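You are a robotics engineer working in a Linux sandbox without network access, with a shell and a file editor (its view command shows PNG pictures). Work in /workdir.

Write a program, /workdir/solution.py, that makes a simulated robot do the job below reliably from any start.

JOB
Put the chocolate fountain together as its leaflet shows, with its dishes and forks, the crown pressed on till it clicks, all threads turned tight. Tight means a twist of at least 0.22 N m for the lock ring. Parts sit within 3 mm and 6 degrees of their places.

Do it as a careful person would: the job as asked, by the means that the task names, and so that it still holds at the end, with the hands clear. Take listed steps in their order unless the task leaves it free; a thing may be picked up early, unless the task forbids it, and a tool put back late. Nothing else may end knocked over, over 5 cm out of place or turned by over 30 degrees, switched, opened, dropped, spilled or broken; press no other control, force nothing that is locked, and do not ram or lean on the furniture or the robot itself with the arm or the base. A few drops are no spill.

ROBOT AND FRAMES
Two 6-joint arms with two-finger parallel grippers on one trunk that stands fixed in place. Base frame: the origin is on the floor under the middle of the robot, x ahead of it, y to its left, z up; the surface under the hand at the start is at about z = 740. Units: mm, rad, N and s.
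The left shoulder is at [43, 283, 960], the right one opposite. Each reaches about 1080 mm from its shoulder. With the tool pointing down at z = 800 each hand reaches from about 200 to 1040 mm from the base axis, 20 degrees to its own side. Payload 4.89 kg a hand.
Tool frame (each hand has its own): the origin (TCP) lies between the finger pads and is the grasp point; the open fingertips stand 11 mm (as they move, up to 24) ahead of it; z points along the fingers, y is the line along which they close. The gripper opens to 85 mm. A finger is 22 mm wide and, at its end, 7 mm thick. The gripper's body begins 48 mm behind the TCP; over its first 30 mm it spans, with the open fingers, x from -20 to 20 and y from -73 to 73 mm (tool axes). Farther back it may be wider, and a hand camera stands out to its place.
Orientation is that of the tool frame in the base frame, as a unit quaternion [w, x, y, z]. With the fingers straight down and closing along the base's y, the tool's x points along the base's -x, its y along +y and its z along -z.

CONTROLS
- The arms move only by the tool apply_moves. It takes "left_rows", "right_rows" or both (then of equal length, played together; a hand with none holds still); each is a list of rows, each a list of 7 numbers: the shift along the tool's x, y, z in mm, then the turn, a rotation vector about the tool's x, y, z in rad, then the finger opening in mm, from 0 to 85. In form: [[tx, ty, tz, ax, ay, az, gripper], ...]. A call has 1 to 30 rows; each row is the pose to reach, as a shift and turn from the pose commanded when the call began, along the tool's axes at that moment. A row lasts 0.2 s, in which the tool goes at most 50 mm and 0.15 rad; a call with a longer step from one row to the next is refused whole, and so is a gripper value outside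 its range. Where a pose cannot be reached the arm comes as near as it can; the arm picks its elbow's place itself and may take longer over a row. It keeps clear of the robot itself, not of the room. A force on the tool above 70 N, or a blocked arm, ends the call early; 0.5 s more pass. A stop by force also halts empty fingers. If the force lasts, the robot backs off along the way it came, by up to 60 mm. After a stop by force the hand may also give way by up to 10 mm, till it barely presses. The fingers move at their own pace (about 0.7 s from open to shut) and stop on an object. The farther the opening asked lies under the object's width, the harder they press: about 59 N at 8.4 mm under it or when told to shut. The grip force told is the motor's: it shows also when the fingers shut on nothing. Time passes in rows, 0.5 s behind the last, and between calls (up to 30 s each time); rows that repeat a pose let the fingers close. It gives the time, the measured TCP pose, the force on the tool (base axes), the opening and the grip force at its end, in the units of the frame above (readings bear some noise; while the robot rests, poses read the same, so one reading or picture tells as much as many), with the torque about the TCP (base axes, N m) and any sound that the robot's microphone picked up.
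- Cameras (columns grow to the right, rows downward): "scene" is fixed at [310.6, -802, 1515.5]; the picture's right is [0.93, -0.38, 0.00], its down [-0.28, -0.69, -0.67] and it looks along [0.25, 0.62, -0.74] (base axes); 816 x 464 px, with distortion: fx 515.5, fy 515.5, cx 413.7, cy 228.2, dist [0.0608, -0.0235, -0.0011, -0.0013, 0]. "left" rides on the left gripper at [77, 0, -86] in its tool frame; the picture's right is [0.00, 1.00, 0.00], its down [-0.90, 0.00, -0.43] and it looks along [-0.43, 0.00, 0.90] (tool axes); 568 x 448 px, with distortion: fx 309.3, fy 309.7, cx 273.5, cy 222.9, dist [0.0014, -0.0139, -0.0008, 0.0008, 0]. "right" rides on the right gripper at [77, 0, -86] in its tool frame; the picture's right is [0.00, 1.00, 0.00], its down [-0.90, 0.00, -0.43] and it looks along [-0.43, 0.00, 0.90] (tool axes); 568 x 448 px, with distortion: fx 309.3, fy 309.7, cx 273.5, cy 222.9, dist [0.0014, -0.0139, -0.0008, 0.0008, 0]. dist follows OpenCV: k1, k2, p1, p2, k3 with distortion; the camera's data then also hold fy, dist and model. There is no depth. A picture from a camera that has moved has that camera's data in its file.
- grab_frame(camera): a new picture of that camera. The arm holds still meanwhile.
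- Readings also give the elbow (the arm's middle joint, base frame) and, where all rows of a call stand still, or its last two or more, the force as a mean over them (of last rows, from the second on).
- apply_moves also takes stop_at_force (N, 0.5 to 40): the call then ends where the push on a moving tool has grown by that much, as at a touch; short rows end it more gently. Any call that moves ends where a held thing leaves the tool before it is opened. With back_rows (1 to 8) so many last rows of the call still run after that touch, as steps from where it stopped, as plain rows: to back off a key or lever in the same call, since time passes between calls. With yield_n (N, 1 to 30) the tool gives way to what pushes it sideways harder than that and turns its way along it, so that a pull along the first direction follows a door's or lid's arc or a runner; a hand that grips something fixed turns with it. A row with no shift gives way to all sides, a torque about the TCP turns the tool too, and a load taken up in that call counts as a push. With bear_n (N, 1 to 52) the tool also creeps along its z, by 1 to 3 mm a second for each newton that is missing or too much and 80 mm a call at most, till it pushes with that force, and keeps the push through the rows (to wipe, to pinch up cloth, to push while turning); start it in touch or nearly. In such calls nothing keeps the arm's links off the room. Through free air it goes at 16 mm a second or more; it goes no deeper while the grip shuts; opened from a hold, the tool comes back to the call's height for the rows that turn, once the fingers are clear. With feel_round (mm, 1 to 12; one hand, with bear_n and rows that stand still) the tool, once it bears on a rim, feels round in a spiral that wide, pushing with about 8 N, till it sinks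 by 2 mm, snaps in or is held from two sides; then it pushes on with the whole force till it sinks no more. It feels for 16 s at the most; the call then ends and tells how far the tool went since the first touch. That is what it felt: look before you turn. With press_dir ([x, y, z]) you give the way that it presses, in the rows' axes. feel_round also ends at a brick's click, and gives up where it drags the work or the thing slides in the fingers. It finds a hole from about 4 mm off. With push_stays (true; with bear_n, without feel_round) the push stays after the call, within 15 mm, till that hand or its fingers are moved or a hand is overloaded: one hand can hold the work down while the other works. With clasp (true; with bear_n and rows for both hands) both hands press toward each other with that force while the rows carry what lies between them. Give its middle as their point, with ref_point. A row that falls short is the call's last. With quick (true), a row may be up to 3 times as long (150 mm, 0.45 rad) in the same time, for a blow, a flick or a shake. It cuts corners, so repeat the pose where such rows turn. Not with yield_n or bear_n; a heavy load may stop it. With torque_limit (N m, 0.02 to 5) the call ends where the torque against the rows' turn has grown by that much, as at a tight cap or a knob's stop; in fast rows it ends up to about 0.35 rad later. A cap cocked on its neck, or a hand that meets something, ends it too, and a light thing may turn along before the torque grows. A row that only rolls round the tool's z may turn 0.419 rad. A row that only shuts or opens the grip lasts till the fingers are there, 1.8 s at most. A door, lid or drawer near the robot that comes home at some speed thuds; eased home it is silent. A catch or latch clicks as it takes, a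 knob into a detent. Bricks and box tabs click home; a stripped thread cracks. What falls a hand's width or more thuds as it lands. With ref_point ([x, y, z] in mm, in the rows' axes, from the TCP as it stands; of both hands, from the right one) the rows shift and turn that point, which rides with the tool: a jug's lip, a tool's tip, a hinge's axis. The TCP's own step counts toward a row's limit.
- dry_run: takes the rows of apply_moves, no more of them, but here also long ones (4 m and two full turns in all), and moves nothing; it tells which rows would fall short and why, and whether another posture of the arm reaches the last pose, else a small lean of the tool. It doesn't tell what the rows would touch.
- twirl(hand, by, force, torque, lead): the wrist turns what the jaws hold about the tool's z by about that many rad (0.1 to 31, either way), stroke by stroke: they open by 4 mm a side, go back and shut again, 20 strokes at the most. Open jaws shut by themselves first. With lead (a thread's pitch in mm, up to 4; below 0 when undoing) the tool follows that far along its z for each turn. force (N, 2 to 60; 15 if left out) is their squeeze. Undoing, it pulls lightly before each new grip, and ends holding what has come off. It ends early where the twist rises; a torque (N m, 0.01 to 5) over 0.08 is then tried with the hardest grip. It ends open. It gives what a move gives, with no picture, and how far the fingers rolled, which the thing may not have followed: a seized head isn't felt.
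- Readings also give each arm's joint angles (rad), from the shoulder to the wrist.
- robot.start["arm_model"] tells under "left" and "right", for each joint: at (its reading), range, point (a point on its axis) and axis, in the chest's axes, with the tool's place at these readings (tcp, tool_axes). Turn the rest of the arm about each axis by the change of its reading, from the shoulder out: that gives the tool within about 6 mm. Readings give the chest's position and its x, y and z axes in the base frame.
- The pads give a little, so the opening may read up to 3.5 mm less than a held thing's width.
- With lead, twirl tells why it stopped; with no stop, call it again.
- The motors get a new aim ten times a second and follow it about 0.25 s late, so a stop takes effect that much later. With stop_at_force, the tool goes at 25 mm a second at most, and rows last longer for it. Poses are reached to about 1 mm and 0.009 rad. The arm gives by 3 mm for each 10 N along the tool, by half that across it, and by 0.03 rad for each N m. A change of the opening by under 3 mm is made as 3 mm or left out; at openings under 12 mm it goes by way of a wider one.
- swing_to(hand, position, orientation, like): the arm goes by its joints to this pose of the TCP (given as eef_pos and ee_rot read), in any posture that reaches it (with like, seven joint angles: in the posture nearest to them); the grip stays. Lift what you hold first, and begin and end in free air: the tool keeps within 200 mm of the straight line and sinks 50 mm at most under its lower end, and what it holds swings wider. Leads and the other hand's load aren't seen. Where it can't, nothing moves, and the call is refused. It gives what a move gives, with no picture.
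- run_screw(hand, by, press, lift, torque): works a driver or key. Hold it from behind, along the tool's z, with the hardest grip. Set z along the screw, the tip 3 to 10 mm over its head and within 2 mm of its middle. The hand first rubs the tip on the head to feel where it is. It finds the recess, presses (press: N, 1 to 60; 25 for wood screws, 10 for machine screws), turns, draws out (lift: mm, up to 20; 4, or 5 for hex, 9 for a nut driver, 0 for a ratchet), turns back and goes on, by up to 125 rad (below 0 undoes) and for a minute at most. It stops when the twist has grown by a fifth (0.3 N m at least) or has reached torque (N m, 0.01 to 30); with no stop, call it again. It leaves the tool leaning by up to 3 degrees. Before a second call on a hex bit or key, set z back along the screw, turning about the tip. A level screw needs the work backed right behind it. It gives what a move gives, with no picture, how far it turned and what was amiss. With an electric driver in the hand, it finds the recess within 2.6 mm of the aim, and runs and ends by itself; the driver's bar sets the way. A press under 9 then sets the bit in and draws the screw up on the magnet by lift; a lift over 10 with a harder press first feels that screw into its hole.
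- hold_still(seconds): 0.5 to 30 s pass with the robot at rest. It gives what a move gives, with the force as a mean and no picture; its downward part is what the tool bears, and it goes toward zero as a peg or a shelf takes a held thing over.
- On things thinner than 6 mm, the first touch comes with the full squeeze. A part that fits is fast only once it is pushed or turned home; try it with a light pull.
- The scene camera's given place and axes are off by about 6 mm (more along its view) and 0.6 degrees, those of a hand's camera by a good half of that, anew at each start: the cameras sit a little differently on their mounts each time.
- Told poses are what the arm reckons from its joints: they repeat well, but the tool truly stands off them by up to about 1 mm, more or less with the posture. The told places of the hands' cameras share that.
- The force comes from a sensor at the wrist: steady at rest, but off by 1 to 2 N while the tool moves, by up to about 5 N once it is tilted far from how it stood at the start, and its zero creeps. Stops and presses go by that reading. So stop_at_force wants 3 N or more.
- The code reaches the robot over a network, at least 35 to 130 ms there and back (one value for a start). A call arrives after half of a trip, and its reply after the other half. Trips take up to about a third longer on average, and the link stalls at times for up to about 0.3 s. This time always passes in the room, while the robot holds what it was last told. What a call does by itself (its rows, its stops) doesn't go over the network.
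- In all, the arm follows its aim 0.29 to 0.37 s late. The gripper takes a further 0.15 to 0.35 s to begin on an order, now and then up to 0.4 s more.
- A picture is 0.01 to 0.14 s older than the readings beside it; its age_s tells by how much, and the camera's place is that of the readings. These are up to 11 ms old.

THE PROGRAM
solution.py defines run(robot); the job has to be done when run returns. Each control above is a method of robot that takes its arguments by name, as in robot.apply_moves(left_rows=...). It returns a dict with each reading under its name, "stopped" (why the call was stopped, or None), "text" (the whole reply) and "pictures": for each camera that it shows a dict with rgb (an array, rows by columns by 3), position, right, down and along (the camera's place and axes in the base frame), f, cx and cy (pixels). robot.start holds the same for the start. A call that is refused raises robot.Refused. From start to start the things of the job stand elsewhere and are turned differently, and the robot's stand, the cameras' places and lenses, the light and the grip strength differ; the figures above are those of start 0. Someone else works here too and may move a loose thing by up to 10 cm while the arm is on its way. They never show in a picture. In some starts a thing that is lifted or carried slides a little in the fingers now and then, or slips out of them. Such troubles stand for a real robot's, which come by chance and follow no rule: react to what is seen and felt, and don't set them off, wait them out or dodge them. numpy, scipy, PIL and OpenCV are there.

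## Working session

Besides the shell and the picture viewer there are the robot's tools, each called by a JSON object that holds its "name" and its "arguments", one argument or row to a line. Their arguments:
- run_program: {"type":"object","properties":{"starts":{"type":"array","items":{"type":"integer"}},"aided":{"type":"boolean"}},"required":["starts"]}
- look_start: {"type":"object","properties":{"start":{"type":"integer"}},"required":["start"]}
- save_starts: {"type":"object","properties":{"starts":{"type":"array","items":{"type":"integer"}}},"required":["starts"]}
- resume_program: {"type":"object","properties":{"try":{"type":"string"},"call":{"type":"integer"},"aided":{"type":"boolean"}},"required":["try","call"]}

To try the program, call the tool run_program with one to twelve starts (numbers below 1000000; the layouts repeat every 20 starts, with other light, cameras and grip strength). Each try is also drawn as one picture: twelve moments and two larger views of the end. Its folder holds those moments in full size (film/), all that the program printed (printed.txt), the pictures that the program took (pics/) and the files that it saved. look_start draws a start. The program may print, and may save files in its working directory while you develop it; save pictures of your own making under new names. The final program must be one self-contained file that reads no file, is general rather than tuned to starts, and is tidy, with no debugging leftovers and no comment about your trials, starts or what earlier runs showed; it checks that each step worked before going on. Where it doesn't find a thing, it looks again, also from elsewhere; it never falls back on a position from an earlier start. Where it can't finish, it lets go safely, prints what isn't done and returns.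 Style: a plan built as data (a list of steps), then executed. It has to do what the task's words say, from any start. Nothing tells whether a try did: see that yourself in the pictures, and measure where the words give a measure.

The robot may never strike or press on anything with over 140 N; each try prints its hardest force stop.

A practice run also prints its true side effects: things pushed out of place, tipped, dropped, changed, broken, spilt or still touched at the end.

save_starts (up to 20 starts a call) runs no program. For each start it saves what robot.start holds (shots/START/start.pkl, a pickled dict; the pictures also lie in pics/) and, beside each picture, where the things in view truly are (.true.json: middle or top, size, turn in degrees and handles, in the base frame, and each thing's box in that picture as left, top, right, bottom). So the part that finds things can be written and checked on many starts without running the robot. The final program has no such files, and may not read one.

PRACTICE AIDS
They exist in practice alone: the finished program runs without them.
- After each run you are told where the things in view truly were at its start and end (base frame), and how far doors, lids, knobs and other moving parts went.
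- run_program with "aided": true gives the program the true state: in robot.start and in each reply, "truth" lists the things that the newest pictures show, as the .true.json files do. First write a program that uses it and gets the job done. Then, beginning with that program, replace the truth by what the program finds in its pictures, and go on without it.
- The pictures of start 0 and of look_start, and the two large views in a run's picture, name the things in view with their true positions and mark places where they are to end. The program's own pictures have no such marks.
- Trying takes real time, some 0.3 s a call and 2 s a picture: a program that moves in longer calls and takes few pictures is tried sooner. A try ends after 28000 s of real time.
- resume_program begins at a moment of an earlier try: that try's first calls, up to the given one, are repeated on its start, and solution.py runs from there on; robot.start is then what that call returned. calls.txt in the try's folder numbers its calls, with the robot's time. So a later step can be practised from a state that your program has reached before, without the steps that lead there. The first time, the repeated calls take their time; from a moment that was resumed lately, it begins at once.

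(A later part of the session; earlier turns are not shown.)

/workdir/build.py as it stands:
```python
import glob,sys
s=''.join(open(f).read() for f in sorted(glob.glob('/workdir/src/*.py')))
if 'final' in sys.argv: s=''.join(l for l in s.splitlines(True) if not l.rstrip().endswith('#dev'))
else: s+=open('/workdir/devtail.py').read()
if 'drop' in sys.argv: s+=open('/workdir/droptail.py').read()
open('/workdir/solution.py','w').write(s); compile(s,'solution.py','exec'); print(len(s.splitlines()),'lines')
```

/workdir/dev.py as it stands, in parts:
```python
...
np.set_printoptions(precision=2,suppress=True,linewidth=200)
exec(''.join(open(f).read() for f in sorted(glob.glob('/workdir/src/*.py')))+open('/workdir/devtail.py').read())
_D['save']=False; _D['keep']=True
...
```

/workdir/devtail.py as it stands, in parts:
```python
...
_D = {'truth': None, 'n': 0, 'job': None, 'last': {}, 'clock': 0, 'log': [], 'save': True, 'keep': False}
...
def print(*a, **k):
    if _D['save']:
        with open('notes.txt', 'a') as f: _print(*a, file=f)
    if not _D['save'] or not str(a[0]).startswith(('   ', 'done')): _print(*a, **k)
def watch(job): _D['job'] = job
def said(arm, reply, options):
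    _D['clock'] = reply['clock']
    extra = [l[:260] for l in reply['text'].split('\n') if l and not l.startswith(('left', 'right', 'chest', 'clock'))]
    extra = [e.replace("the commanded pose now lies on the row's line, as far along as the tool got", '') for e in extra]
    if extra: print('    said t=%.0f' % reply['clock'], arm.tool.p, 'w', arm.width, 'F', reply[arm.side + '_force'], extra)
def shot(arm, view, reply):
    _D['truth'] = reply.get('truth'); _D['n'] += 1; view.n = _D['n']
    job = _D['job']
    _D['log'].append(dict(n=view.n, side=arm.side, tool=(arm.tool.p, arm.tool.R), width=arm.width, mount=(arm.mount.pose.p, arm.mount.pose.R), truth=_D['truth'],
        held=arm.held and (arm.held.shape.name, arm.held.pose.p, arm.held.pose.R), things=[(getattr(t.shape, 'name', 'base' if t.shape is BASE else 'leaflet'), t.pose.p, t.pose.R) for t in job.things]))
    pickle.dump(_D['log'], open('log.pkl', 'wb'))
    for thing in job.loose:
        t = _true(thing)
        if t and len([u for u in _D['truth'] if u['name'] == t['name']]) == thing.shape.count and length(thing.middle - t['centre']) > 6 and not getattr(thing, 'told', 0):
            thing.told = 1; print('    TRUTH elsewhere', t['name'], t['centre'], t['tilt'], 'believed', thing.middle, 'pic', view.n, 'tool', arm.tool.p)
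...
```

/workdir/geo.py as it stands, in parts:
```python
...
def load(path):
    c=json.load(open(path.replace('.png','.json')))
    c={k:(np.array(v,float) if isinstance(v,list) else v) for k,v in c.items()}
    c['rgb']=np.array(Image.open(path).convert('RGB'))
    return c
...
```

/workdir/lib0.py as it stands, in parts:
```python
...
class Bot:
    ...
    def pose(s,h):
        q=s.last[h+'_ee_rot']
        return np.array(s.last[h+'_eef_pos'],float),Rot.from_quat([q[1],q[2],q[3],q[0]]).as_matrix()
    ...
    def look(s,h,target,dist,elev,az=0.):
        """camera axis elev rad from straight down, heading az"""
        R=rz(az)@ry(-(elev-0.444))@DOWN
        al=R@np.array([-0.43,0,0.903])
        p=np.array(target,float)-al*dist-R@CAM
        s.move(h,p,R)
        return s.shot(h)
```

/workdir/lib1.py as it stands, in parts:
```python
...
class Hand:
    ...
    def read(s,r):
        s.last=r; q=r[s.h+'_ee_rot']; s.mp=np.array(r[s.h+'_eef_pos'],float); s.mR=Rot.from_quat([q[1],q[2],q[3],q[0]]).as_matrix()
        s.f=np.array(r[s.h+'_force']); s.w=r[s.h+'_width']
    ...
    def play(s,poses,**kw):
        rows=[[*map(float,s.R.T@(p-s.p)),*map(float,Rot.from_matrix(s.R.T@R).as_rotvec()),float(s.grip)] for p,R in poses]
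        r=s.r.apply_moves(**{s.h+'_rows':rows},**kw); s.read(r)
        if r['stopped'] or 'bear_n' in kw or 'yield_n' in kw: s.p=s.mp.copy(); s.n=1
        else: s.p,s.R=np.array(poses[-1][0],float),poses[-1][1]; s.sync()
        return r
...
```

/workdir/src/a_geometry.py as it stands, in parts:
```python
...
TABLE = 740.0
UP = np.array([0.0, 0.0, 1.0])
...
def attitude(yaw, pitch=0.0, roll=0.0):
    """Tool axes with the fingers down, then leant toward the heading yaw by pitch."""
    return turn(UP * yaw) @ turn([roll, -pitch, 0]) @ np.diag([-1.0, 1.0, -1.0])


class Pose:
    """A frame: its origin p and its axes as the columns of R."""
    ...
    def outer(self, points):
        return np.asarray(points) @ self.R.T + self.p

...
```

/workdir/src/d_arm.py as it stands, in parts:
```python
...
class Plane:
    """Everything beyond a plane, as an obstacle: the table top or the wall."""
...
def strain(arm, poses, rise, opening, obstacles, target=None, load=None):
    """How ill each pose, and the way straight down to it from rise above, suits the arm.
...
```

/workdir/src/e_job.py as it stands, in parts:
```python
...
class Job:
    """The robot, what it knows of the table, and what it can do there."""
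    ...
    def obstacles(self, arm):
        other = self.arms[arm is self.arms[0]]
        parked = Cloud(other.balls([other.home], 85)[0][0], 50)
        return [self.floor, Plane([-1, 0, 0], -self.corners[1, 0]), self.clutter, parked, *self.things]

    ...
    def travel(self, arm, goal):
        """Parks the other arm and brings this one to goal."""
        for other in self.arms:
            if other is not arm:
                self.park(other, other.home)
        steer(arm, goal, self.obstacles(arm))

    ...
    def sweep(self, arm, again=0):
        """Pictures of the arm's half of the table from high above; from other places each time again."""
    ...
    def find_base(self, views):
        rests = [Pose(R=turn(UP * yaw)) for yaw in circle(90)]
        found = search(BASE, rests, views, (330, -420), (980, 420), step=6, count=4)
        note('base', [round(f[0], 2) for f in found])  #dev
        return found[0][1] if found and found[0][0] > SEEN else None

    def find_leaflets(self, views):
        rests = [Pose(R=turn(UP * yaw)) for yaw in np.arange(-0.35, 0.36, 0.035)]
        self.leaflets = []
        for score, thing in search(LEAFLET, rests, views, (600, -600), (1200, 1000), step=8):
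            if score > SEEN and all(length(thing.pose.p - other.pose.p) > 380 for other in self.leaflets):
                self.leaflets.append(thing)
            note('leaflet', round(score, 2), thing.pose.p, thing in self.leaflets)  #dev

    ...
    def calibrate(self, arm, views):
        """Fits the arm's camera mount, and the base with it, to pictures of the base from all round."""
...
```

```bash
cd /workdir && cat src/c_vision.py
```

```text
# ---------------------------------------------------------------- the gripper

def fingertip(opening):
    """How far the fingertips stand ahead of the TCP."""
    return np.interp(opening, [0, 13, 30, 45, 56, 70, 85], [24, 24.3, 23.7, 21.6, 19.8, 16.4, 11])


def gripper_boxes(opening):
    """The fingers' links and the palm in the tool frame, each as a centre pose and half sizes."""
    y, z = opening / 2, fingertip(opening)
    knuckle = np.interp(opening, [0, 85], [56, 66])
    links = [((y + 3.75, z - 38), (y + 3.75, z), 11, 3.75),
             ((y + 10, z - 38), (y + 9, z - 14), 9, 4.5),
             ((y + 28, z - 54), (y + 9, z - 31), 13.5, 7),
             ((12.7, -77), (y + 11, z - 40), 19.5, 6.5),
             ((knuckle, -92), (y + 25, z - 45), 13.5, 6.5),
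             ((15, -100), (15, -49), 18, 15)]
    boxes = []
    for (start, end, width, thickness), side in itertools.product(links, (-1, 1)):
        start, end = np.array([[0, side * start[0], start[1]], [0, side * end[0], end[1]]])
        along = unit(end - start)
        boxes.append((Pose((start + end) / 2, np.c_[[1, 0, 0], np.cross(along, [1, 0, 0]), along]),
                      np.array([width, thickness, length(end - start) / 2])))
    return boxes


# ---------------------------------------------------------------- seeing

def ramp(values, low, high):
    return np.clip((values - low) / (high - low), 0, 1)


def blur(image, sigma):
    return cv2.GaussianBlur(image, (0, 0), sigma)


def told_pose(picture):
    axes = np.array([picture['right'], picture['down'], picture['along']], float).T
    return Pose(picture['position'], turn(turn_vector(axes)))


class Mount:
    """How a camera is told to sit on its tool, and how it truly sits in that told frame."""

    def __init__(self, told):
        self.told, self.pose = told, Pose()


class View:
    """One picture of a hand camera, made ready for matching."""

    def __init__(self, picture, opening, mount):
        self.told, self.mount = told_pose(picture), mount
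        self.tool = self.told @ mount.told.inverse()
        self.focus = np.array([picture['f'], picture.get('fy', picture['f'])], float)
        self.centre = np.array([picture['cx'], picture['cy']], float)
        self.size = np.array(picture['rgb'].shape[1::-1])
        matrix = np.r_[np.c_[np.diag(self.focus), self.centre], [UP]]
        maps = cv2.initUndistortRectifyMap(matrix, np.array(picture.get('dist', [0.0] * 5), float), None,
                                           matrix, tuple(map(int, self.size)), cv2.CV_32FC1)
        rgb = cv2.remap(np.asarray(picture['rgb'], np.float32), *maps, cv2.INTER_CUBIC,
                        borderMode=cv2.BORDER_REPLICATE).clip(0, 255)
        self.rgb = rgb.astype(np.uint8) if _D['keep'] or _D['n'] > 15 else None  #dev
        image = blur(rgb, 0.7)
        self.image = (image * 64).astype(np.int16)
        self.free_depth = self._hand_depth(opening)
        self.noise, self.fields = self._edge_fields(image)
        self.tints = self._tints(image)

    @property
    def camera(self):
        return self.told @ self.mount.pose

    def _hand_depth(self, opening):
        """For each pixel, how far the camera sees before its own hand is in the way."""
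        u, v = np.meshgrid(np.arange(1.5, self.size[0], 4), np.arange(1.5, self.size[1], 4))
        camera = self.tool.inverse() @ self.camera
        rays = np.dstack([(np.dstack([u, v]) - self.centre) / self.focus, np.ones_like(u)]) @ camera.R.T
        depth = np.full(u.shape, np.inf)
        for box, half in gripper_boxes(opening):
            ends = np.sort([(side * (half + 1) - box.inner(camera.p)) / (rays @ box.R + 1e-9)
                            for side in (-1, 1)], 0)
            enter, leave = ends[0].max(-1), ends[1].min(-1)
            depth = np.where((enter < leave) & (enter > 0), np.minimum(depth, enter), depth)
        depth = cv2.erode(np.minimum(depth, 1e4).astype(np.int16), np.ones((3, 3)))
        depth = cv2.resize(depth, tuple(map(int, self.size)), interpolation=cv2.INTER_NEAREST)
        depth[:3] = depth[-3:] = depth[:, :3] = depth[:, -3:] = 0
        return depth

    def _edge_fields(self, image):
        """The grain, and at three blurs each pixel's edge strength (up to 127) along twice its normal's angle."""
        gain = 60 / (blur(image, 2.5) + 25)
        dx, dy = (cv2.Sobel(image, cv2.CV_32F, *order, scale=1 / 8) * gain for order in ((1, 0), (0, 1)))
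        energy = (dx * dx + dy * dy).mean(2)
        noise = max(np.sqrt(np.percentile(energy[self.free_depth > 500], 30)), 0.25)
        scale = cv2.dilate(energy, np.ones((3, 3))) + 0.1 * blur(energy, 3) + (2 * noise + 0.9) ** 2
        doubled = np.dstack([(dx * dx - dy * dy).mean(2), 2 * (dx * dy).mean(2)]) / scale[..., None]
        fields = [np.round(127 * blur(doubled, sigma)).astype(np.int8) for sigma in (0.5, 1.2, 3.0)]
        return noise, [field.reshape(-1, 2).T.copy() for field in fields]

    def _tints(self, image):
        """For each tint, how far (up to 255) each pixel has it."""
        red, green, blue = np.moveaxis(np.log(image + 8), -1, 0)
        grey = (np.abs(red - green) < 0.2) & (np.abs(green - blue) < 0.25) & (self.free_depth > 500)
        grey &= green > np.percentile(green, 20)
        warm, yellow, light = (a - (np.median(a[grey]) if grey.any() else 0)
                               for a in (red - green, green - blue, green))
        colour, ridge = np.hypot(warm, yellow), cv2.morphologyEx(light, cv2.MORPH_TOPHAT, np.ones((13, 13)))
        return {name: (tint * 255).astype(np.uint8) for name, tint in {
            'red': ramp(warm, 0.3, 0.55) * ramp(yellow - 0.45 * warm, 0.12, -0.02),
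            'orange': ramp(warm, 0.25, 0.45) * ramp(yellow, 0.15, 0.3),
            'dark': ramp(light, -0.25, -0.55) * ramp(warm, 0.45, 0.25),
            'white': ramp(cv2.dilate(light, np.ones((5, 5))), 0.0, 0.25) * ramp(colour, 0.3, 0.2),
            'gleam': cv2.dilate(ramp(ridge, 0.08, 0.2), np.ones((3, 3))),
            'grey': ramp(colour, 0.4, 0.25),
            'busy': np.hypot(*self.fields[1]).reshape(light.shape) > 38,
        }.items()}

    def _rays(self, points):
        """For points of the base frame: their pixels' columns and rows, and their depths."""
        camera = self.camera
        x, y, z = camera.R.T @ points.reshape(-1, 3).T - (camera.p @ camera.R)[:, None]
        z = np.maximum(z, 1.0)
        return [row.reshape(points.shape[:-1]) for row in
                (x / z * self.focus[0] + self.centre[0], y / z * self.focus[1] + self.centre[1], z)]

    def project(self, points):
        return np.stack(self._rays(points)[:2], -1)

    def locate(self, points):
        """Flat pixel indices of points, and which of them the camera can see."""
        u, v, depth = self._rays(points)
        width, height = self.size
        index = (v + 0.5).clip(0, height - 1).astype(int) * width + (u + 0.5).clip(0, width - 1).astype(int)
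        return index, (depth > 20) & (depth < self.free_depth.take(index))

    def tangents(self, points, directions):
        return unit(self.project(points + directions * 0.1) - self.project(points))

    def agreement(self, points, tangents, level):
        """How well the picture shows an edge along each tangent (-1 to 1), and where it can tell."""
        index, seen = self.locate(points)
        u, v = np.moveaxis(tangents, -1, 0)
        first, second = (field.take(index) for field in self.fields[level])
        return (first * ((v * v - u * u) / 127) - second * (2 * u * v / 127)) * seen, seen

    def edges_of(self, thing, covers=()):
        """Points and directions of a thing's edges that are in sight, and their share of all."""
        eye = self.camera.p
        if not self.locate(thing.pose.outer(thing.shape.hull[::9]))[1].any():
            return np.zeros((0, 3)), np.zeros((0, 3)), 0.0
        edges = thing.shape.edges_from(thing.pose.inner(eye))
        points, directions = thing.pose.outer(edges[:, :3]), edges[:, 3:] @ thing.pose.R.T
        seen = self.locate(points)[1]
        sight = thing.middle + np.outer(np.linspace(0, 1, 30), eye - thing.middle)
        covers = [cover for cover in covers if cover is not thing
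                  and length(sight - cover.middle).min() < cover.shape.reach + thing.shape.reach]
        if covers:
            seen[seen] = unhidden(points[seen], eye, lambda p: distance_to(covers, p))
        return points[seen], directions[seen], seen.mean()

    def without(self, things):
        """This view, less the edges that the things account for."""
        mask = np.ones(self.size[::-1], np.int8)
        for thing in things:
            points, directions, _ = self.edges_of(thing, things)
            strokes = self.project(points[:, None] + directions[:, None] * [[-2], [2]])
            cv2.polylines(mask, list(strokes.round().astype(np.int32)), False, 0, 4)
        view = copy.copy(self)
        view.fields = [field * mask.ravel() for field in self.fields]
        return view

    def nearest_edges(self, pixels, tangents, reach):
        """Offsets across each tangent to the likeliest edge within reach, and whether there is one."""
        normals = tangents[:, ::-1] * [-1, 1]
        steps = np.arange(-reach - 1, reach + 1.01, 0.25)
        across = pixels[:, None] + normals[:, None] * steps[:, None]
        profile = np.mean([cv2.remap(self.image, (across + tangents[:, None] * side).astype(np.float32), None,
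                                     cv2.INTER_LINEAR, borderMode=cv2.BORDER_REPLICATE)
                           for side in (-1.5, 0, 1.5)], 0)
        profile *= 60 / (profile.mean(1, keepdims=True) + 25 * 64)
        slope, steps = length(profile[:, 4:] - profile[:, :-4]) / np.sqrt(3), steps[2:-2]
        inner, enough = slope[:, 1:-1], 1.5 * self.noise + 0.6
        merit = np.minimum(inner, 5 * enough) * (inner >= slope[:, 2:]) * (inner >= slope[:, :-2])
        best = (merit * np.exp(-0.5 * (steps[1:-1] / reach) ** 2)).argmax(1) + 1
        peak = slope[np.arange(len(best)), best]
        weights = np.maximum(slope - 0.6 * peak[:, None], 0) * (np.abs(steps - steps[best, None]) < 1.3)
        return normals, weights @ steps / (weights.sum(1) + 1e-9), merit.max(1) > enough


def match(thing, views, covers=()):
    """How well the pictures show the thing (about 0.5 and more if they do), and how much of it."""
    total = coverage = 0.0
    for view in views:
        points, directions, share = view.edges_of(thing, covers)
        if len(points):
            total += share * view.agreement(points, view.tangents(points, directions), 0)[0].mean()
            coverage += share
    return total / max(coverage, 1e-6), coverage


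def likeliest(motions, thing, view, covers=(), doubt=0.0):
    """The motions, sorted by how well the picture would show the thing's edges after each.

    Each millimetre that a motion shifts an edge counts against it by doubt.
    """
    points, directions, _ = view.edges_of(thing, covers)
    if not len(points):
        return [Pose()]
    points, directions = (rows[::len(rows) // 150 + 1] for rows in (points, directions))
    places, turns = np.array([m.p for m in motions]), np.array([m.R.T for m in motions])
    moved = places[:, None] + points @ turns
    support = view.agreement(moved, view.tangents(moved, directions @ turns), 1)[0].mean(1)
    return [motions[i] for i in np.argsort(doubt * length(moved - points).max(1) - support)]


def fit(things, views, spread, axes=np.eye(3), covers=(), reaches=(4, 3, 2, 1.5, 1.5), calibrate=False):
    """Moves things, as one body, till their edges lie on those in the pictures.

    spread tells how far they may be off: three shifts along the given axes and three turns about
    them. With calibrate, the cameras' mounts are fitted too.
    """
    mounts = list({id(view.mount): view.mount for view in views}.values()) if calibrate else []
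    spread = np.r_[spread, np.tile([2.5, 2.5, 2.5, 0.004, 0.004, 0.004], len(mounts))] + 1e-6
    moved = np.zeros(len(spread))
    for reach in reaches:
        pivot, rows, offsets = things[0].middle, [np.zeros((0, len(spread)))], [np.zeros(0)]
        for view, thing in itertools.product(views, things):
            points, directions, _ = view.edges_of(thing, [*covers, *things])
            if len(points) < 5:
                continue
            camera, pixels = view.camera, view.project(points)
            normals, offset, found = view.nearest_edges(pixels, view.tangents(points, directions), reach)
            local, scaled = camera.inner(points), normals * view.focus
            slopes = np.c_[scaled, -(scaled * local[:, :2]).sum(1) / local[:, 2]] / local[:, 2:]
            world, row = slopes @ camera.R.T, np.zeros((len(points), len(spread)))
            row[:, :6] = np.c_[world @ axes, np.cross(points - pivot, world) @ axes]
            if calibrate:
                first = 6 + 6 * mounts.index(view.mount)
                row[:, first:first + 6] = -np.c_[slopes, np.cross(local, slopes)]
            rows.append(row[found])
            offsets.append(offset[found])
        rows, offsets, step = np.vstack(rows), np.concatenate(offsets), np.zeros(len(spread))
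        for _ in range(4):
            weights = 0.5 / (1 + ((offsets - rows @ step) / (reach / 3)) ** 2)
            step = np.linalg.solve(rows.T @ (rows * weights[:, None]) + np.diag(spread ** -2),
                                   rows.T @ (offsets * weights) - moved / spread ** 2)
        moved += step
        motion = Pose(pivot + axes @ step[:3], turn(axes @ step[3:6])) @ Pose(-pivot)
        for thing in things:
            thing.pose = motion @ thing.pose
        for mount, change in zip(mounts, step[6:].reshape(-1, 6)):
            mount.pose = mount.pose @ Pose(change[:3], turn(change[3:]))


def tint_share(views, spots, pose, shifts=np.zeros((1, 3)), slack=0):
    """How far the pictures show the spots' tints, for the pose moved by each of the shifts."""
    total, count = np.full(len(shifts), 1e-3), np.full(len(shifts), 1e-3)
    for view, (name, spot) in itertools.product(views, spots):
        tint = cv2.dilate(view.tints[name], np.ones((slack, slack))) if slack else view.tints[name]
        index, seen = view.locate(pose.outer(spot) + shifts)
        total += tint.ravel()[index] / 255 * seen
        count += seen
    return total / count * ((count > 0.5) | (not spots))


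def merit(thing, views, covers=()):
    """How sure it is that the thing is there, by its edges, its tints and how much of it is seen."""
    quality, coverage = match(thing, views, covers)
    return quality * coverage / (coverage + 0.5) * tint_share(views, thing.shape.spots, thing.pose)[0]


class Relief:
    """The height of the known things over a patch of the table, for finding parts that fell on them."""

    def __init__(self, things, low, high):
        self.low = low - 150
        grid = lattice(*(np.arange(a, b, 2) for a, b in zip(self.low, high + 150)), [TABLE + 240])
        tops = grid.reshape(-1, 3)
        drops = free_run(tops, np.tile(-UP, (len(tops), 1)), tops[:, 2] - TABLE, lambda p: distance_to(things, p))
        heights = np.maximum(tops[:, 2] - drops, TABLE).reshape(grid.shape[:2]).astype(np.float32)
        self.narrowed, self.widened = cv2.erode(heights, np.ones((3, 3))), cv2.dilate(heights, np.ones((5, 5)))

    def perches(self, part, rest, places):
        """Of the places, raised onto the things, those where a part in this pose would be propped up.

        A small lean needs no known prop: the part may have pushed a fork under itself as it fell.
        """
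        hull = rest.outer(part.hull[np.linspace(0, len(part.hull) - 1, 150).astype(int)])
        cells = sum(np.round(xy / 2).astype(int) @ [self.narrowed.shape[1], 1]
                    for xy in (places[:, None, :2] - self.low, hull[:, :2]))
        heights, ground = (self.narrowed.take(cells) - hull[:, 2]).max(1), self.widened.take(cells)
        near = heights[:, None] + hull[:, 2] - ground < 4
        ahead = (hull - rest.outer(part.middle))[:, :2] @ unit(rest.axis[:2])
        propped = (near & (ahead > -3)).any(1) & (near & (ahead < 3)).any(1) & (ground > TABLE).any(1)
        return np.c_[places[:, :2], heights][propped | (abs(rest.lean - part.tilts[0]) < 0.5)]


def scan(shape, rests, views, low, high, taken, step, level, count, relief):
    """Tries a shape in its resting poses all over a patch of the table, or of its relief; gives the likeliest."""
    grid = lattice(*(np.arange(a, b, step) for a, b in zip(low, high)), [TABLE]).reshape(-1, 3)
    trials, sieved = [], {}
    for rest in rests:
        mark = rest.outer(shape.mark[1])
        key = tuple(mark.round())
        if relief or key not in sieved:
            places = relief.perches(shape, rest, grid) if relief else grid
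            places = places[distance_to(taken, places + mark) > 0]
            sieved[key] = places[tint_share(views, [shape.mark], rest, places, slack=27) > 0.6]
        tinted = tint_share(views, shape.spots, rest, sieved[key])
        places, tinted = sieved[key][tinted > 0.5], tinted[tinted > 0.5]
        cells = np.floor(places[:, :2] / 70) @ [1000, 1]
        for cell in np.unique(cells):
            here = places[cells == cell]
            pose, shifts = rest + here.mean(0), here - here.mean(0)
            total, coverage = np.zeros(len(here)), np.full(len(here), 0.5)
            for view in views:
                if view.locate(pose.outer(shape.hull[::len(shape.hull) // 20]))[1].mean() > 0.1:
                    edges = shape.sketch_from(pose.inner(view.camera.p))
                    points = pose.outer(edges[:, :3])
                    tangents = view.tangents(points, edges[:, 3:] @ pose.R.T)
                    values, seen = view.agreement(points + shifts[:, None], tangents, level)
                    total += values.mean(1)
                    coverage += seen.mean(1)
            scores = total / coverage * tinted[cells == cell]
            trials += [(scores[i], pose + shifts[i]) for i in np.argsort(-scores)[:3]]
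    things, apart = [], max(4 * step, shape.radius / 2)
    for _, pose in sorted(trials, key=lambda trial: -trial[0]):
        thing = Thing(shape, pose)
        if len(things) < count and all(length(thing.middle - other.middle) > apart for other in things):
            things.append(thing)
    return things


def settle(thing, views, covers, reaches):
    """Fits a thing that rests on the table."""
    fit([thing], views, [10, 10, 0, 0, 0, 0.1 if 0.1 < thing.pose.lean < 3 else 1], covers=covers, reaches=reaches)


def search(shape, rests, views, low, high, known=(), step=4.0, count=6):
    """Things of this shape on a patch of the table, each with its merit, the surest first."""
    coarse = shape in (BASE, LEAFLET)
    found = []
    for thing in scan(shape, rests, views, low, high, known, step, 2 if coarse else 1, count, None):
        settle(thing, views, known, (8, 5, 3, 2) if coarse else (3, 3, 2, 1.5))
        if not any(overlap(thing, other) for other in known):
            found.append((merit(thing, views, known), thing))
    return sorted(found, key=lambda entry: -entry[0])


def search_perched(part, views, low, high, known):
    """Like search, for a part that lies on the known things or leans against them."""
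    rests, bare = part.rests(np.arange(0, 2.3, 6 / part.reach)), [view.without(known) for view in views]
    found = []
    for thing in scan(part, rests, bare, low, high, known, 5, 1, 24, Relief(known, low, high)):
        fit([thing], views, [5, 5, 5, 0.15, 0.15, 0.15], covers=known, reaches=(6, 4, 4, 3, 3, 2, 1.5, 1.5))
        hull = thing.pose.outer(part.hull)
        if distance_to(known, hull).min() > -5 and hull[:, 2].min() > TABLE - 3:
            found.append((0.9 * merit(thing, bare, known), thing))
    return found


def overlap(thing, other):
    """Whether two things would take the same room on the table."""
    if thing.shape is LEAFLET or other.shape in (BASE, LEAFLET):
        return (other.distance(thing.pose.outer(thing.shape.hull[::7])) < -3).mean() > 0.03
    first, second = (t.pose.outer(np.outer(np.linspace(0.1, 0.9, 9), UP) * t.shape.height)[:, :2]
                     for t in (thing, other))
    return length(first[:, None] - second).min() < 0.6 * (thing.shape.radius + other.shape.radius)


class Cloud:
    """An obstacle made of balls of one radius."""

    def __init__(self, centres, radius):
        self.tree, self.radius = cKDTree(np.vstack([centres, [[0, 0, -1e4]]])), radius

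    def distance(self, points):
        reach = self.tree.query(points, distance_upper_bound=FAR + self.radius)[0]
        return np.minimum(reach - self.radius, FAR)


def colour_votes(views, points):
    """In how many of the pictures each point looks coloured, and in how many grey."""
    coloured, grey = np.zeros((2, *points.shape[:-1]))
    for view in views:
        index, seen = view.locate(points)
        tinted = cv2.erode(view.tints['grey'], np.ones((5, 5))).ravel()[index] < 128
        coloured += seen & tinted
        grey += seen & ~tinted
    return coloured, grey


def around(point, reach):
    """The corners of a square patch of the table."""
    return point[:2] + np.array([[-reach], [reach + 0.1]])


def lattice(*axes):
    return np.stack(np.meshgrid(*axes, indexing='ij'), -1).astype(float)


def find_front(views):
    """The x from which on the grey table top is seen, and not the floor."""
    points = lattice(range(250, 450, 5), range(-400, 400, 20), [TABLE])
    coloured, grey = (votes.sum((1, 2)) for votes in colour_votes(views, points))
    return points[grey <= coloured, 0, 0, 0].max(initial=250) + 15


def find_clutter(views, known, low, high):
    """Other things on the table: the room that looks coloured from every side and is no part."""
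    cells = lattice(np.arange(low[0], high[0], 9), np.arange(low[1], high[1], 9), TABLE + np.arange(6, 160, 10))
    coloured, grey = colour_votes(views, cells)
    solid = (coloured >= 2) & (grey <= 0.2 * coloured)
    solid[solid] = distance_to(known, cells[solid]) > 14
    return Cloud(cells[np.logical_and.accumulate(solid, -1)], 6)
```

```bash
cd /workdir && for d in runs/040_start384 runs/040_start387 runs/040_start388; do echo $d $(grep -c TOOLDIFF $d/notes.txt); done; for d in runs/0[23]*; do [ -f $d/notes.txt ] && echo -n "$(basename $d):$(grep -c TOOLDIFF $d/notes.txt)/$(grep -c 'does not go' $d/notes.txt) "; done; echo; cat runs/040_start384/pics/000_left.json; echo; cat runs/040_start384/pics/004_left.json
cat > solution.py <<'EOF'
import numpy as np
from scipy.spatial.transform import Rotation
np.set_printoptions(precision=2, suppress=True, linewidth=200)
def tool(r, s):
    w, x, y, z = r[s + '_ee_rot']
    return np.array(r[s + '_eef_pos']), Rotation.from_quat([x, y, z, w]).as_matrix()
def show(tag, r, pic, s):
    p, R = tool(r, s)
    C = np.array([pic['right'], pic['down'], pic['along']], float).T
    print(tag, s, p, 'cam in tool', R.T @ (np.array(pic['position']) - p), np.degrees(Rotation.from_matrix(R.T @ C).as_rotvec()))
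def run(robot):
    for s in ('left', 'right'):
        show('start', robot.start, robot.start['pictures'][s], s)
        r = robot.grab_frame(camera=s); show('grab ', r, r['pictures'][s], s)
        for k in range(5):
            d = np.array([[30, 0, 0, 0, 0, 0.5], [0, 30, 0, 0, 0.2, 0], [-30, 0, 0, 0, -0.2, 0], [0, -30, 0, 0, 0, -0.5], [0, 0, -20, 0, 0, 0]][k])
            m = robot.apply_moves(**{s + '_rows': [[*(d * j / 4).tolist(), 85] for j in range(1, 5)]})
            r = robot.grab_frame(camera=s)
            show('move ', m, r['pictures'][s], s); show('grab ', r, r['pictures'][s], s)
EOF
```

```text
runs/040_start384 57
runs/040_start387 3
runs/040_start388 0
020_start310:21/0 020_start311:0/0 020_start312:17/0 020_start313:5/0 020_start314:16/0 020_start315:15/0 020_start316:10/0 020_start317:3/0 022_start304:4/0 022_start310:14/0 022_start312:4/0 022_start313:8/0 022_start314:13/0 022_start317:8/0 023_start304:16/0 023_start310:4/0 023_start312:37/0 023_start314:10/0 024_start330:1/0 024_start331:2/0 024_start332:4/0 024_start333:4/0 024_start334:0/0 024_start335:8/0 024_start336:3/0 024_start337:6/0 024_start338:11/1 024_start339:1/0 025_start300:4/0 025_start302:21/0 025_start305:1/0 025_start306:7/0 025_start312:19/2 028_start351:3/2 028_start353:15/0 028_start354:2/0 028_start357:1/0 029_start351:3/0 029_start353:9/6 029_start357:1/11 035_start357:0/0 035_start377:1/0 
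{"position": [621.1, 326.5, 1109.1], "right": [0.0006, 1.0, -0.0001], "down": [0.9032, -0.0005, 0.4293], "along": [0.4293, -0.0003, -0.9032], "f": 309.3, "cx": 273.5, "cy": 222.9, "fy": 309.7, "dist": [0.0014, -0.0139, -0.0008, 0.0008, 0], "model": "radial", "age_s": 0.087}
{"position": [373.9, 290.7, 1164.8], "right": [0.0006, 1.0, 0.0001], "down": [0.9025, -0.0005, 0.4307], "along": [0.4307, -0.0001, -0.9025], "f": 309.3, "cx": 273.5, "cy": 222.9, "fy": 309.7, "dist": [0.0014, -0.0139, -0.0008, 0.0008, 0], "model": "radial", "age_s": 0.085}
```

{"name": "run_program", "arguments": {
  "starts": [384,387],
  "aided": true
}}

```text
start 384: the program crashed; ended at 0 s after 1 calls; force stops 0; side effects: none; picture: runs/041_start384/film.png
truly, at the start (base frame, mm): fountain base middle [594.0, 63.0, 794.0], turned -177.0 degrees; dip dish middle [473.0, -414.0, 757.0], turned 176.0 degrees; dip dish middle [759.0, -300.0, 757.0], turned -96.0 degrees; steel basin middle [534.0, 308.0, 756.0], turned -5.0 degrees; plastic auger middle [802.0, 170.0, 797.0], turned -85.0 degrees; steel tower middle [880.0, 262.0, 806.0], turned -176.0 degrees; large tier middle [767.0, 319.0, 757.0], turned -107.0 degrees; medium tier middle [759.0, -188.0, 756.0], turned -76.0 degrees; small tier middle [608.0, -320.0, 755.0], turned -165.0 degrees; dipping fork middle [523.0, -127.0, 746.0], turned 173.0 degrees; dipping fork middle [574.0, -177.0, 746.0], turned 172.0 degrees; dipping fork middle [629.0, -177.0, 746.0], turned 175.0 degrees; dipping fork middle [673.0, -184.0, 746.0], turned -178.0 degrees; lock ring middle [805.0, -376.0, 747.0], turned -1.0 degrees; fountain crown middle [951.0, -291.0, 752.0], turned -168.0 degrees; short red candle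 middle [596.0, 466.0, 771.0], turned -90.0 degrees
truly, at the end (base frame, mm): fountain base middle [594.0, 63.0, 794.0], turned -177.0 degrees; dip dish middle [473.0, -414.0, 757.0], turned 176.0 degrees; dip dish middle [759.0, -300.0, 757.0], turned -96.0 degrees; steel basin middle [534.0, 308.0, 756.0], turned -5.0 degrees; plastic auger middle [802.0, 170.0, 797.0], turned -85.0 degrees; steel tower middle [880.0, 262.0, 806.0], turned -176.0 degrees; large tier middle [767.0, 319.0, 757.0], turned -107.0 degrees; medium tier middle [759.0, -188.0, 756.0], turned -76.0 degrees; small tier middle [608.0, -320.0, 755.0], turned -165.0 degrees; dipping fork middle [523.0, -127.0, 746.0], turned 173.0 degrees; dipping fork middle [574.0, -177.0, 746.0], turned 172.0 degrees; dipping fork middle [629.0, -177.0, 746.0], turned 175.0 degrees; dipping fork middle [673.0, -184.0, 746.0], turned -178.0 degrees; lock ring middle [805.0, -376.0, 747.0], turned -1.0 degrees; fountain crown middle [951.0, -291.0, 752.0], turned -168.0 degrees; short red candle middle [596.0, 466.0, 771.0], turned -90.0 degrees
start left [ 696.8  325.8 1023.8] cam in tool [ 75.87   0.7  -85.15] [-20.02 -20.04  88.4 ]
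Traceback (most recent call last):
  File "solution.py", line 14, in run
    r = robot.grab_frame(camera=s); show('grab ', r, r['pictures'][s], s)
                                    ~~~~^^^^^^^^^^^^^^^^^^^^^^^^^^^^^^^^^
  File "solution.py", line 8, in show
    p, R = tool(r, s)
           ~~~~^^^^^^
  File "solution.py", line 5, in tool
    w, x, y, z = r[s + '_ee_rot']
                 ~^^^^^^^^^^^^^^^
KeyError: 'left_ee_rot'

start 387: the program crashed; ended at 0 s after 1 calls; force stops 0; side effects: none; picture: runs/041_start387/film.png
truly, at the start (base frame, mm): fountain base middle [723.0, -35.0, 794.0], turned -93.0 degrees; dip dish middle [692.0, -452.0, 757.0], turned -11.0 degrees; dip dish middle [543.0, -184.0, 757.0], turned 56.0 degrees; steel basin middle [638.0, 198.0, 756.0], turned 14.0 degrees; plastic auger middle [897.0, 105.0, 797.0], turned -64.0 degrees; steel tower middle [1078.0, 97.0, 806.0], turned -23.0 degrees; large tier middle [841.0, 217.0, 757.0], turned -71.0 degrees; medium tier middle [910.0, -456.0, 756.0], turned -69.0 degrees; small tier middle [874.0, -327.0, 755.0], turned -166.0 degrees; dipping fork middle [628.0, -255.0, 746.0], turned 180.0 degrees; dipping fork middle [673.0, -292.0, 746.0], turned -173.0 degrees; dipping fork middle [735.0, -281.0, 746.0], turned -176.0 degrees; dipping fork middle [791.0, -249.0, 746.0], turned 179.0 degrees; lock ring middle [795.0, -515.0, 747.0], turned 103.0 degrees; fountain crown middle [565.0, -439.0, 752.0], turned -58.0 degrees; candle cup middle [628.0, 333.0, 753.0], turned 0.0 degrees
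truly, at the end (base frame, mm): fountain base middle [723.0, -35.0, 794.0], turned -93.0 degrees; dip dish middle [692.0, -452.0, 757.0], turned -11.0 degrees; dip dish middle [543.0, -184.0, 757.0], turned 56.0 degrees; steel basin middle [638.0, 198.0, 756.0], turned 14.0 degrees; plastic auger middle [897.0, 105.0, 797.0], turned -64.0 degrees; steel tower middle [1078.0, 97.0, 806.0], turned -23.0 degrees; large tier middle [841.0, 217.0, 757.0], turned -71.0 degrees; medium tier middle [910.0, -456.0, 756.0], turned -69.0 degrees; small tier middle [874.0, -327.0, 755.0], turned -166.0 degrees; dipping fork middle [628.0, -255.0, 746.0], turned 180.0 degrees; dipping fork middle [673.0, -292.0, 746.0], turned -173.0 degrees; dipping fork middle [735.0, -281.0, 746.0], turned -176.0 degrees; dipping fork middle [791.0, -249.0, 746.0], turned 179.0 degrees; lock ring middle [795.0, -515.0, 747.0], turned 103.0 degrees; fountain crown middle [565.0, -439.0, 752.0], turned -58.0 degrees; candle cup middle [628.0, 333.0, 753.0], turned 0.0 degrees
start left [ 517.8  214.3 1027.4] cam in tool [ 76.73  -1.   -85.35] [-19.91 -19.96  88.34]
Traceback (most recent call last):
  File "solution.py", line 14, in run
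    r = robot.grab_frame(camera=s); show('grab ', r, r['pictures'][s], s)
                                    ~~~~^^^^^^^^^^^^^^^^^^^^^^^^^^^^^^^^^
  File "solution.py", line 8, in show
    p, R = tool(r, s)
           ~~~~^^^^^^
  File "solution.py", line 5, in tool
    w, x, y, z = r[s + '_ee_rot']
                 ~^^^^^^^^^^^^^^^
KeyError: 'left_ee_rot'
```

```bash
cd /workdir && cp tmp/solution_final_036.py solution.py
```

```text
(no output)
```

```bash
cd /workdir && cat > solution.py <<'EOF'
import numpy as np
from scipy.spatial.transform import Rotation
np.set_printoptions(precision=2, suppress=True, linewidth=200)
def tool(r, s):
    w, x, y, z = r[s + '_ee_rot']
    return np.array(r[s + '_eef_pos']), Rotation.from_quat([x, y, z, w]).as_matrix()
def rel(r, pic, s):
    p, R = tool(r, s)
    C = np.array([pic['right'], pic['down'], pic['along']], float).T
    return np.r_[R.T @ (np.array(pic['position']) - p), np.degrees(Rotation.from_matrix(R.T @ C).as_rotvec())]
def run(robot):
    for s in ('left', 'right'):
        print('start', s, rel(robot.start, robot.start['pictures'][s], s))
        A = []
        for k in range(10):
            d = np.array([[30, 0, 0, 0, 0, 0.5], [0, 30, 0, 0, 0.4, 0], [-30, 0, 0, 0, -0.4, 0], [0, -30, 0, 0, 0, -0.5], [0, 0, -10, 0, 0, 0]][k % 5])
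            m = robot.apply_moves(**{s + '_rows': [[*(d * j / 4).tolist(), 85] for j in range(1, 5)]})
            r = robot.grab_frame(camera=s)
            A.append(rel(m, r['pictures'][s], s)); print('   ', A[-1])
        print('mean', np.mean(A, 0), 'std', np.std(A, 0))
    print(list(r.keys()), r['text'])
EOF
```

```text
(no output)
```

{"name": "run_program", "arguments": {
  "starts": [384,387],
  "aided": true
}}

```text
start 384: the program ran to its end; ended at 33 s after 40 calls; force stops 0; side effects: none; picture: runs/042_start384/film.png
truly, at the start (base frame, mm): fountain base middle [594.0, 63.0, 794.0], turned -177.0 degrees; dip dish middle [473.0, -414.0, 757.0], turned 176.0 degrees; dip dish middle [759.0, -300.0, 757.0], turned -96.0 degrees; steel basin middle [534.0, 308.0, 756.0], turned -5.0 degrees; plastic auger middle [802.0, 170.0, 797.0], turned -85.0 degrees; steel tower middle [880.0, 262.0, 806.0], turned -176.0 degrees; large tier middle [767.0, 319.0, 757.0], turned -107.0 degrees; medium tier middle [759.0, -188.0, 756.0], turned -76.0 degrees; small tier middle [608.0, -320.0, 755.0], turned -165.0 degrees; dipping fork middle [523.0, -127.0, 746.0], turned 173.0 degrees; dipping fork middle [574.0, -177.0, 746.0], turned 172.0 degrees; dipping fork middle [629.0, -177.0, 746.0], turned 175.0 degrees; dipping fork middle [673.0, -184.0, 746.0], turned -178.0 degrees; lock ring middle [805.0, -376.0, 747.0], turned -1.0 degrees; fountain crown middle [951.0, -291.0, 752.0], turned -168.0 degrees; short red candle middle [596.0, 466.0, 771.0], turned -90.0 degrees
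truly, at the end (base frame, mm): fountain base middle [594.0, 63.0, 794.0], turned -177.0 degrees; dip dish middle [473.0, -414.0, 757.0], turned 176.0 degrees; dip dish middle [759.0, -300.0, 757.0], turned -96.0 degrees; steel basin middle [534.0, 308.0, 756.0], turned -5.0 degrees; plastic auger middle [802.0, 170.0, 797.0], turned -85.0 degrees; steel tower middle [880.0, 262.0, 806.0], turned -176.0 degrees; large tier middle [767.0, 319.0, 757.0], turned -107.0 degrees; medium tier middle [759.0, -188.0, 756.0], turned -76.0 degrees; small tier middle [608.0, -320.0, 755.0], turned -165.0 degrees; dipping fork middle [523.0, -127.0, 746.0], turned 173.0 degrees; dipping fork middle [574.0, -177.0, 746.0], turned 172.0 degrees; dipping fork middle [629.0, -177.0, 746.0], turned 175.0 degrees; dipping fork middle [673.0, -184.0, 746.0], turned -178.0 degrees; lock ring middle [805.0, -376.0, 747.0], turned -1.0 degrees; fountain crown middle [951.0, -291.0, 752.0], turned -168.0 degrees; short red candle middle [596.0, 466.0, 771.0], turned -90.0 degrees
start left [ 75.87   0.7  -85.15 -20.02 -20.04  88.4 ]
    [ 76.2    1.12 -85.14 -19.96 -19.96  88.44]
    [ 75.75   0.5  -85.7  -20.   -19.83  88.33]
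    [ 76.3    0.68 -85.17 -20.12 -20.03  88.38]
    [ 75.9    0.51 -85.2  -19.94 -20.04  88.38]
    [ 75.9    0.19 -85.2  -20.01 -19.96  88.33]
    [ 76.05   0.89 -85.15 -20.03 -20.04  88.39]
    [ 75.57   0.96 -85.03 -19.97 -20.    88.32]
    [ 76.17   1.09 -85.09 -20.   -20.03  88.28]
    [ 75.8    0.33 -85.2  -20.05 -19.99  88.42]
    [ 76.     0.38 -85.   -20.05 -19.99  88.36]
mean [ 75.96   0.66 -85.19 -20.01 -19.99  88.36] std [0.21 0.32 0.18 0.05 0.06 0.05]
start right [ 76.83   0.07 -85.35 -19.94 -19.99  88.36]
    [ 77.15   0.03 -85.51 -20.   -20.01  88.37]
    [ 76.86  -0.05 -85.45 -20.01 -19.92  88.35]
    [ 77.14  -0.32 -85.29 -20.12 -19.98  88.35]
    [ 76.93   0.24 -85.45 -19.96 -20.05  88.33]
    [ 77.13  -0.03 -85.25 -20.03 -20.03  88.38]
    [ 76.85  -0.27 -84.96 -20.06 -19.99  88.43]
    [ 76.81  -0.01 -85.51 -20.01 -19.9   88.41]
    [ 77.09  -0.   -85.62 -19.99 -19.89  88.34]
    [ 77.16   0.01 -85.41 -19.95 -20.08  88.33]
    [ 77.06   0.04 -85.41 -20.02 -20.01  88.39]
mean [ 77.02  -0.04 -85.39 -20.01 -19.99  88.37] std [0.13 0.15 0.17 0.05 0.06 0.03]
['stopped', 'text', 'taken', 'truth', 'pictures'] taken

start 387: the program ran to its end; ended at 35 s after 40 calls; force stops 0; side effects: none; picture: runs/042_start387/film.png
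truly, at the start (base frame, mm): fountain base middle [723.0, -35.0, 794.0], turned -93.0 degrees; dip dish middle [692.0, -452.0, 757.0], turned -11.0 degrees; dip dish middle [543.0, -184.0, 757.0], turned 56.0 degrees; steel basin middle [638.0, 198.0, 756.0], turned 14.0 degrees; plastic auger middle [897.0, 105.0, 797.0], turned -64.0 degrees; steel tower middle [1078.0, 97.0, 806.0], turned -23.0 degrees; large tier middle [841.0, 217.0, 757.0], turned -71.0 degrees; medium tier middle [910.0, -456.0, 756.0], turned -69.0 degrees; small tier middle [874.0, -327.0, 755.0], turned -166.0 degrees; dipping fork middle [628.0, -255.0, 746.0], turned 180.0 degrees; dipping fork middle [673.0, -292.0, 746.0], turned -173.0 degrees; dipping fork middle [735.0, -281.0, 746.0], turned -176.0 degrees; dipping fork middle [791.0, -249.0, 746.0], turned 179.0 degrees; lock ring middle [795.0, -515.0, 747.0], turned 103.0 degrees; fountain crown middle [565.0, -439.0, 752.0], turned -58.0 degrees; candle cup middle [628.0, 333.0, 753.0], turned 0.0 degrees
truly, at the end (base frame, mm): fountain base middle [723.0, -35.0, 794.0], turned -93.0 degrees; dip dish middle [692.0, -452.0, 757.0], turned -11.0 degrees; dip dish middle [543.0, -184.0, 757.0], turned 56.0 degrees; steel basin middle [638.0, 198.0, 756.0], turned 14.0 degrees; plastic auger middle [897.0, 105.0, 797.0], turned -64.0 degrees; steel tower middle [1078.0, 97.0, 806.0], turned -23.0 degrees; large tier middle [841.0, 217.0, 757.0], turned -71.0 degrees; medium tier middle [910.0, -456.0, 756.0], turned -69.0 degrees; small tier middle [874.0, -327.0, 755.0], turned -166.0 degrees; dipping fork middle [628.0, -255.0, 746.0], turned 180.0 degrees; dipping fork middle [673.0, -292.0, 746.0], turned -173.0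 degrees; dipping fork middle [735.0, -281.0, 746.0], turned -176.0 degrees; dipping fork middle [791.0, -249.0, 746.0], turned 179.0 degrees; lock ring middle [795.0, -515.0, 747.0], turned 103.0 degrees; fountain crown middle [565.0, -439.0, 752.0], turned -58.0 degrees; candle cup middle [628.0, 333.0, 753.0], turned 0.0 degrees
start left [ 76.73  -1.   -85.35 -19.91 -19.96  88.34]
    [ 76.09  -0.63 -85.28 -19.91 -19.9   88.36]
    [ 76.39  -0.43 -85.53 -19.94 -19.98  88.38]
    [ 76.54  -0.92 -85.34 -19.94 -20.03  88.3 ]
    [ 77.03  -0.95 -85.25 -19.93 -19.99  88.27]
    [ 77.03  -0.85 -85.15 -19.92 -20.02  88.32]
    [ 76.4   -0.83 -85.18 -19.9  -19.92  88.35]
    [ 76.31  -0.68 -85.69 -20.03 -20.07  88.37]
    [ 76.7   -0.96 -85.15 -19.98 -19.98  88.3 ]
    [ 76.87  -1.11 -85.15 -19.9  -20.09  88.29]
    [ 76.87  -0.74 -85.25 -19.97 -20.02  88.25]
mean [ 76.62  -0.81 -85.3  -19.94 -20.    88.32] std [0.31 0.19 0.17 0.04 0.06 0.04]
start right [ 76.9    0.1  -85.5  -19.97 -20.05  88.3 ]
    [ 76.55  -0.14 -85.84 -19.98 -19.86  88.3 ]
    [ 76.51  -0.63 -85.68 -20.04 -19.98  88.21]
    [ 76.65  -0.05 -85.21 -20.02 -20.16  88.34]
    [ 76.84   0.05 -85.49 -19.98 -20.03  88.29]
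    [ 76.74   0.19 -85.59 -19.99 -20.04  88.23]
    [ 77.06  -0.17 -85.7  -20.01 -19.96  88.24]
    [ 76.34   0.31 -85.59 -19.93 -20.02  88.35]
    [ 76.94   0.59 -85.53 -19.96 -20.18  88.32]
    [ 76.3    0.19 -85.4  -19.91 -20.03  88.27]
    [ 76.9    0.24 -85.7  -19.91 -20.03  88.22]
mean [ 76.69   0.06 -85.57 -19.97 -20.03  88.28] std [0.25 0.31 0.17 0.04 0.09 0.05]
['stopped', 'text', 'taken', 'truth', 'pictures'] taken
```

```bash
cd /workdir && cp tmp/solution_final_036.py solution.py; python3 - <<'EOF'
import pickle,glob,numpy as np
from scipy.spatial.transform import Rotation
np.set_printoptions(precision=2, suppress=True, linewidth=200)
A=[]
for f in sorted(glob.glob('shots/*/start.pkl')):
    r=pickle.load(open(f,'rb'))
    for s in('left','right'):
        w,x,y,z=r[s+'_ee_rot'];R=Rotation.from_quat([x,y,z,w]).as_matrix();pic=r['pictures'][s]
        C=np.array([pic['right'],pic['down'],pic['along']],float).T
        A.append(np.r_[R.T@(np.array(pic['position'])-r[s+'_eef_pos']),np.degrees(Rotation.from_matrix(R.T@C).as_rotvec())])
A=np.array(A);print(len(A),A.mean(0),A.std(0),np.abs(A-A.mean(0)).max(0))
EOF
```

```text
40 [ 76.71  -0.   -85.38 -19.98 -19.99  88.4 ] [0.43 0.44 0.5  0.07 0.07 0.06] [1.21 1.   2.88 0.18 0.16 0.16]
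```

```bash
cd /workdir && python3 - <<'EOF'
s=open('devtail.py').read()
s=s.replace("    _D['clock'] = reply['clock']\n","    _D['clock'] = reply['clock']; _D['last'][arm.side] = [reply[arm.side + k] for k in ('_eef_pos', '_ee_rot', '_joint angles')]\n")
s=s.replace("width=arm.width, mount=","width=arm.width, last=_D['last'].get(arm.side), aim=(arm.aim.p, arm.aim.R), mount=")
open('devtail.py','w').write(s)
EOF
cat > probetail.py <<'EOF'


def run(robot):
    job = Job(robot); watch(job)
    views = []
    for arm in job.arms:
        own = job.sweep(arm, 0)
        job.base = job.base or job.find_base(own)
        job.find_leaflets(views + own)
        job.calibrate(arm, own)
        views += own
    rng = np.random.default_rng(1)
    point = job.base.pose.outer([0, 0, 50])
    for arm in job.arms:
        n = 0
        for _ in range(400):
            yaw, pitch, distance = rng.uniform(-np.pi, np.pi), rng.uniform(-0.8, 0.7), rng.uniform(260, 340)
            R = attitude(yaw, pitch); eye = point - R @ [-0.43, 0, 0.9] * distance
            tool = Pose(eye - R @ [77, 0, -86], R)
            if strain(arm, [tool], 0, 85, [Plane(UP, TABLE + 150), *job.obstacles(arm)])[0] < 2:
                try:
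                    job.travel(arm, tool); arm.play([arm.aim] * 1); arm.look(); n += 1
                except Setback as e: print(e)
                if n >= 22: break
EOF
python3 build.py && cat probetail.py >> solution.py; cat dev.py
```

```text
1901 lines
# offline helpers
import json,glob,sys,time,os
import numpy as np, cv2
from PIL import Image
np.set_printoptions(precision=2,suppress=True,linewidth=200)
exec(''.join(open(f).read() for f in sorted(glob.glob('/workdir/src/*.py')))+open('/workdir/devtail.py').read())
_D['save']=False; _D['keep']=True
_c,_s=np.cos(0.444),np.sin(0.444)
NOM=Pose([76.8,0,-85.5],np.array([[0,1,0],[-_c,0,-_s],[-_s,0,_c]]).T)
def picture(path):
    c=json.load(open(path.replace('.png','.json'))); c['rgb']=np.array(Image.open(path).convert('RGB')); return c
def view(path,mount,opening=85):
    c=picture(path)
    v=View(c,opening,mount); v.path=path; return v
def survey(s):
    d=glob.glob('/workdir/runs/0[01][09]_start%d'%(100+s))[0]
    F=[f for f in sorted(glob.glob(d+'/pics/*.png')) if '000_' not in f]
    M={'left':Mount(NOM),'right':Mount(NOM)}
    V=[view(f,M['left' if 'left' in f else 'right']) for f in F]
    T={}
    for tag,w,tr in json.load(open(d+'/seen.json')):
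        for t in tr or []: T[(t['name'],tuple(t['centre']))]=t
    return V,list(T.values()),M
def overlay(v,things,sc=1.0,covers=(),mask=False,crop=None):
    im=v.rgb.astype(np.uint8).copy()
    if mask: im[v.free_depth<500]=im[v.free_depth<500]//2+np.array([0,0,70],np.uint8)
    im=cv2.resize(im,None,fx=sc,fy=sc,interpolation=cv2.INTER_CUBIC); c=None
    for t in things:
        P,_,_=v.edges_of(t,[x for x in covers if x is not t])
        for p in v.project(P): cv2.circle(im,tuple(np.round(((p+.5)*sc-.5)*4).astype(int)),2,(0,255,0),-1,cv2.LINE_AA,2)
    if crop:
        m=(v.project(things[0].middle[None])[0]+.5)*sc; im=cv2.getRectSubPix(im,(crop,crop),(float(m[0]),float(m[1])))
    return im[::-1,::-1]
def sheet(ims,cols,out='/workdir/tmp/m.png'):
    ims=[np.dstack([i]*3) if i.ndim==2 else i for i in ims]
    while len(ims)%cols: ims.append(ims[0]*0)
    Image.fromarray(np.vstack([np.hstack(ims[i:i+cols]) for i in range(0,len(ims),cols)]).astype(np.uint8)).save(out)
```

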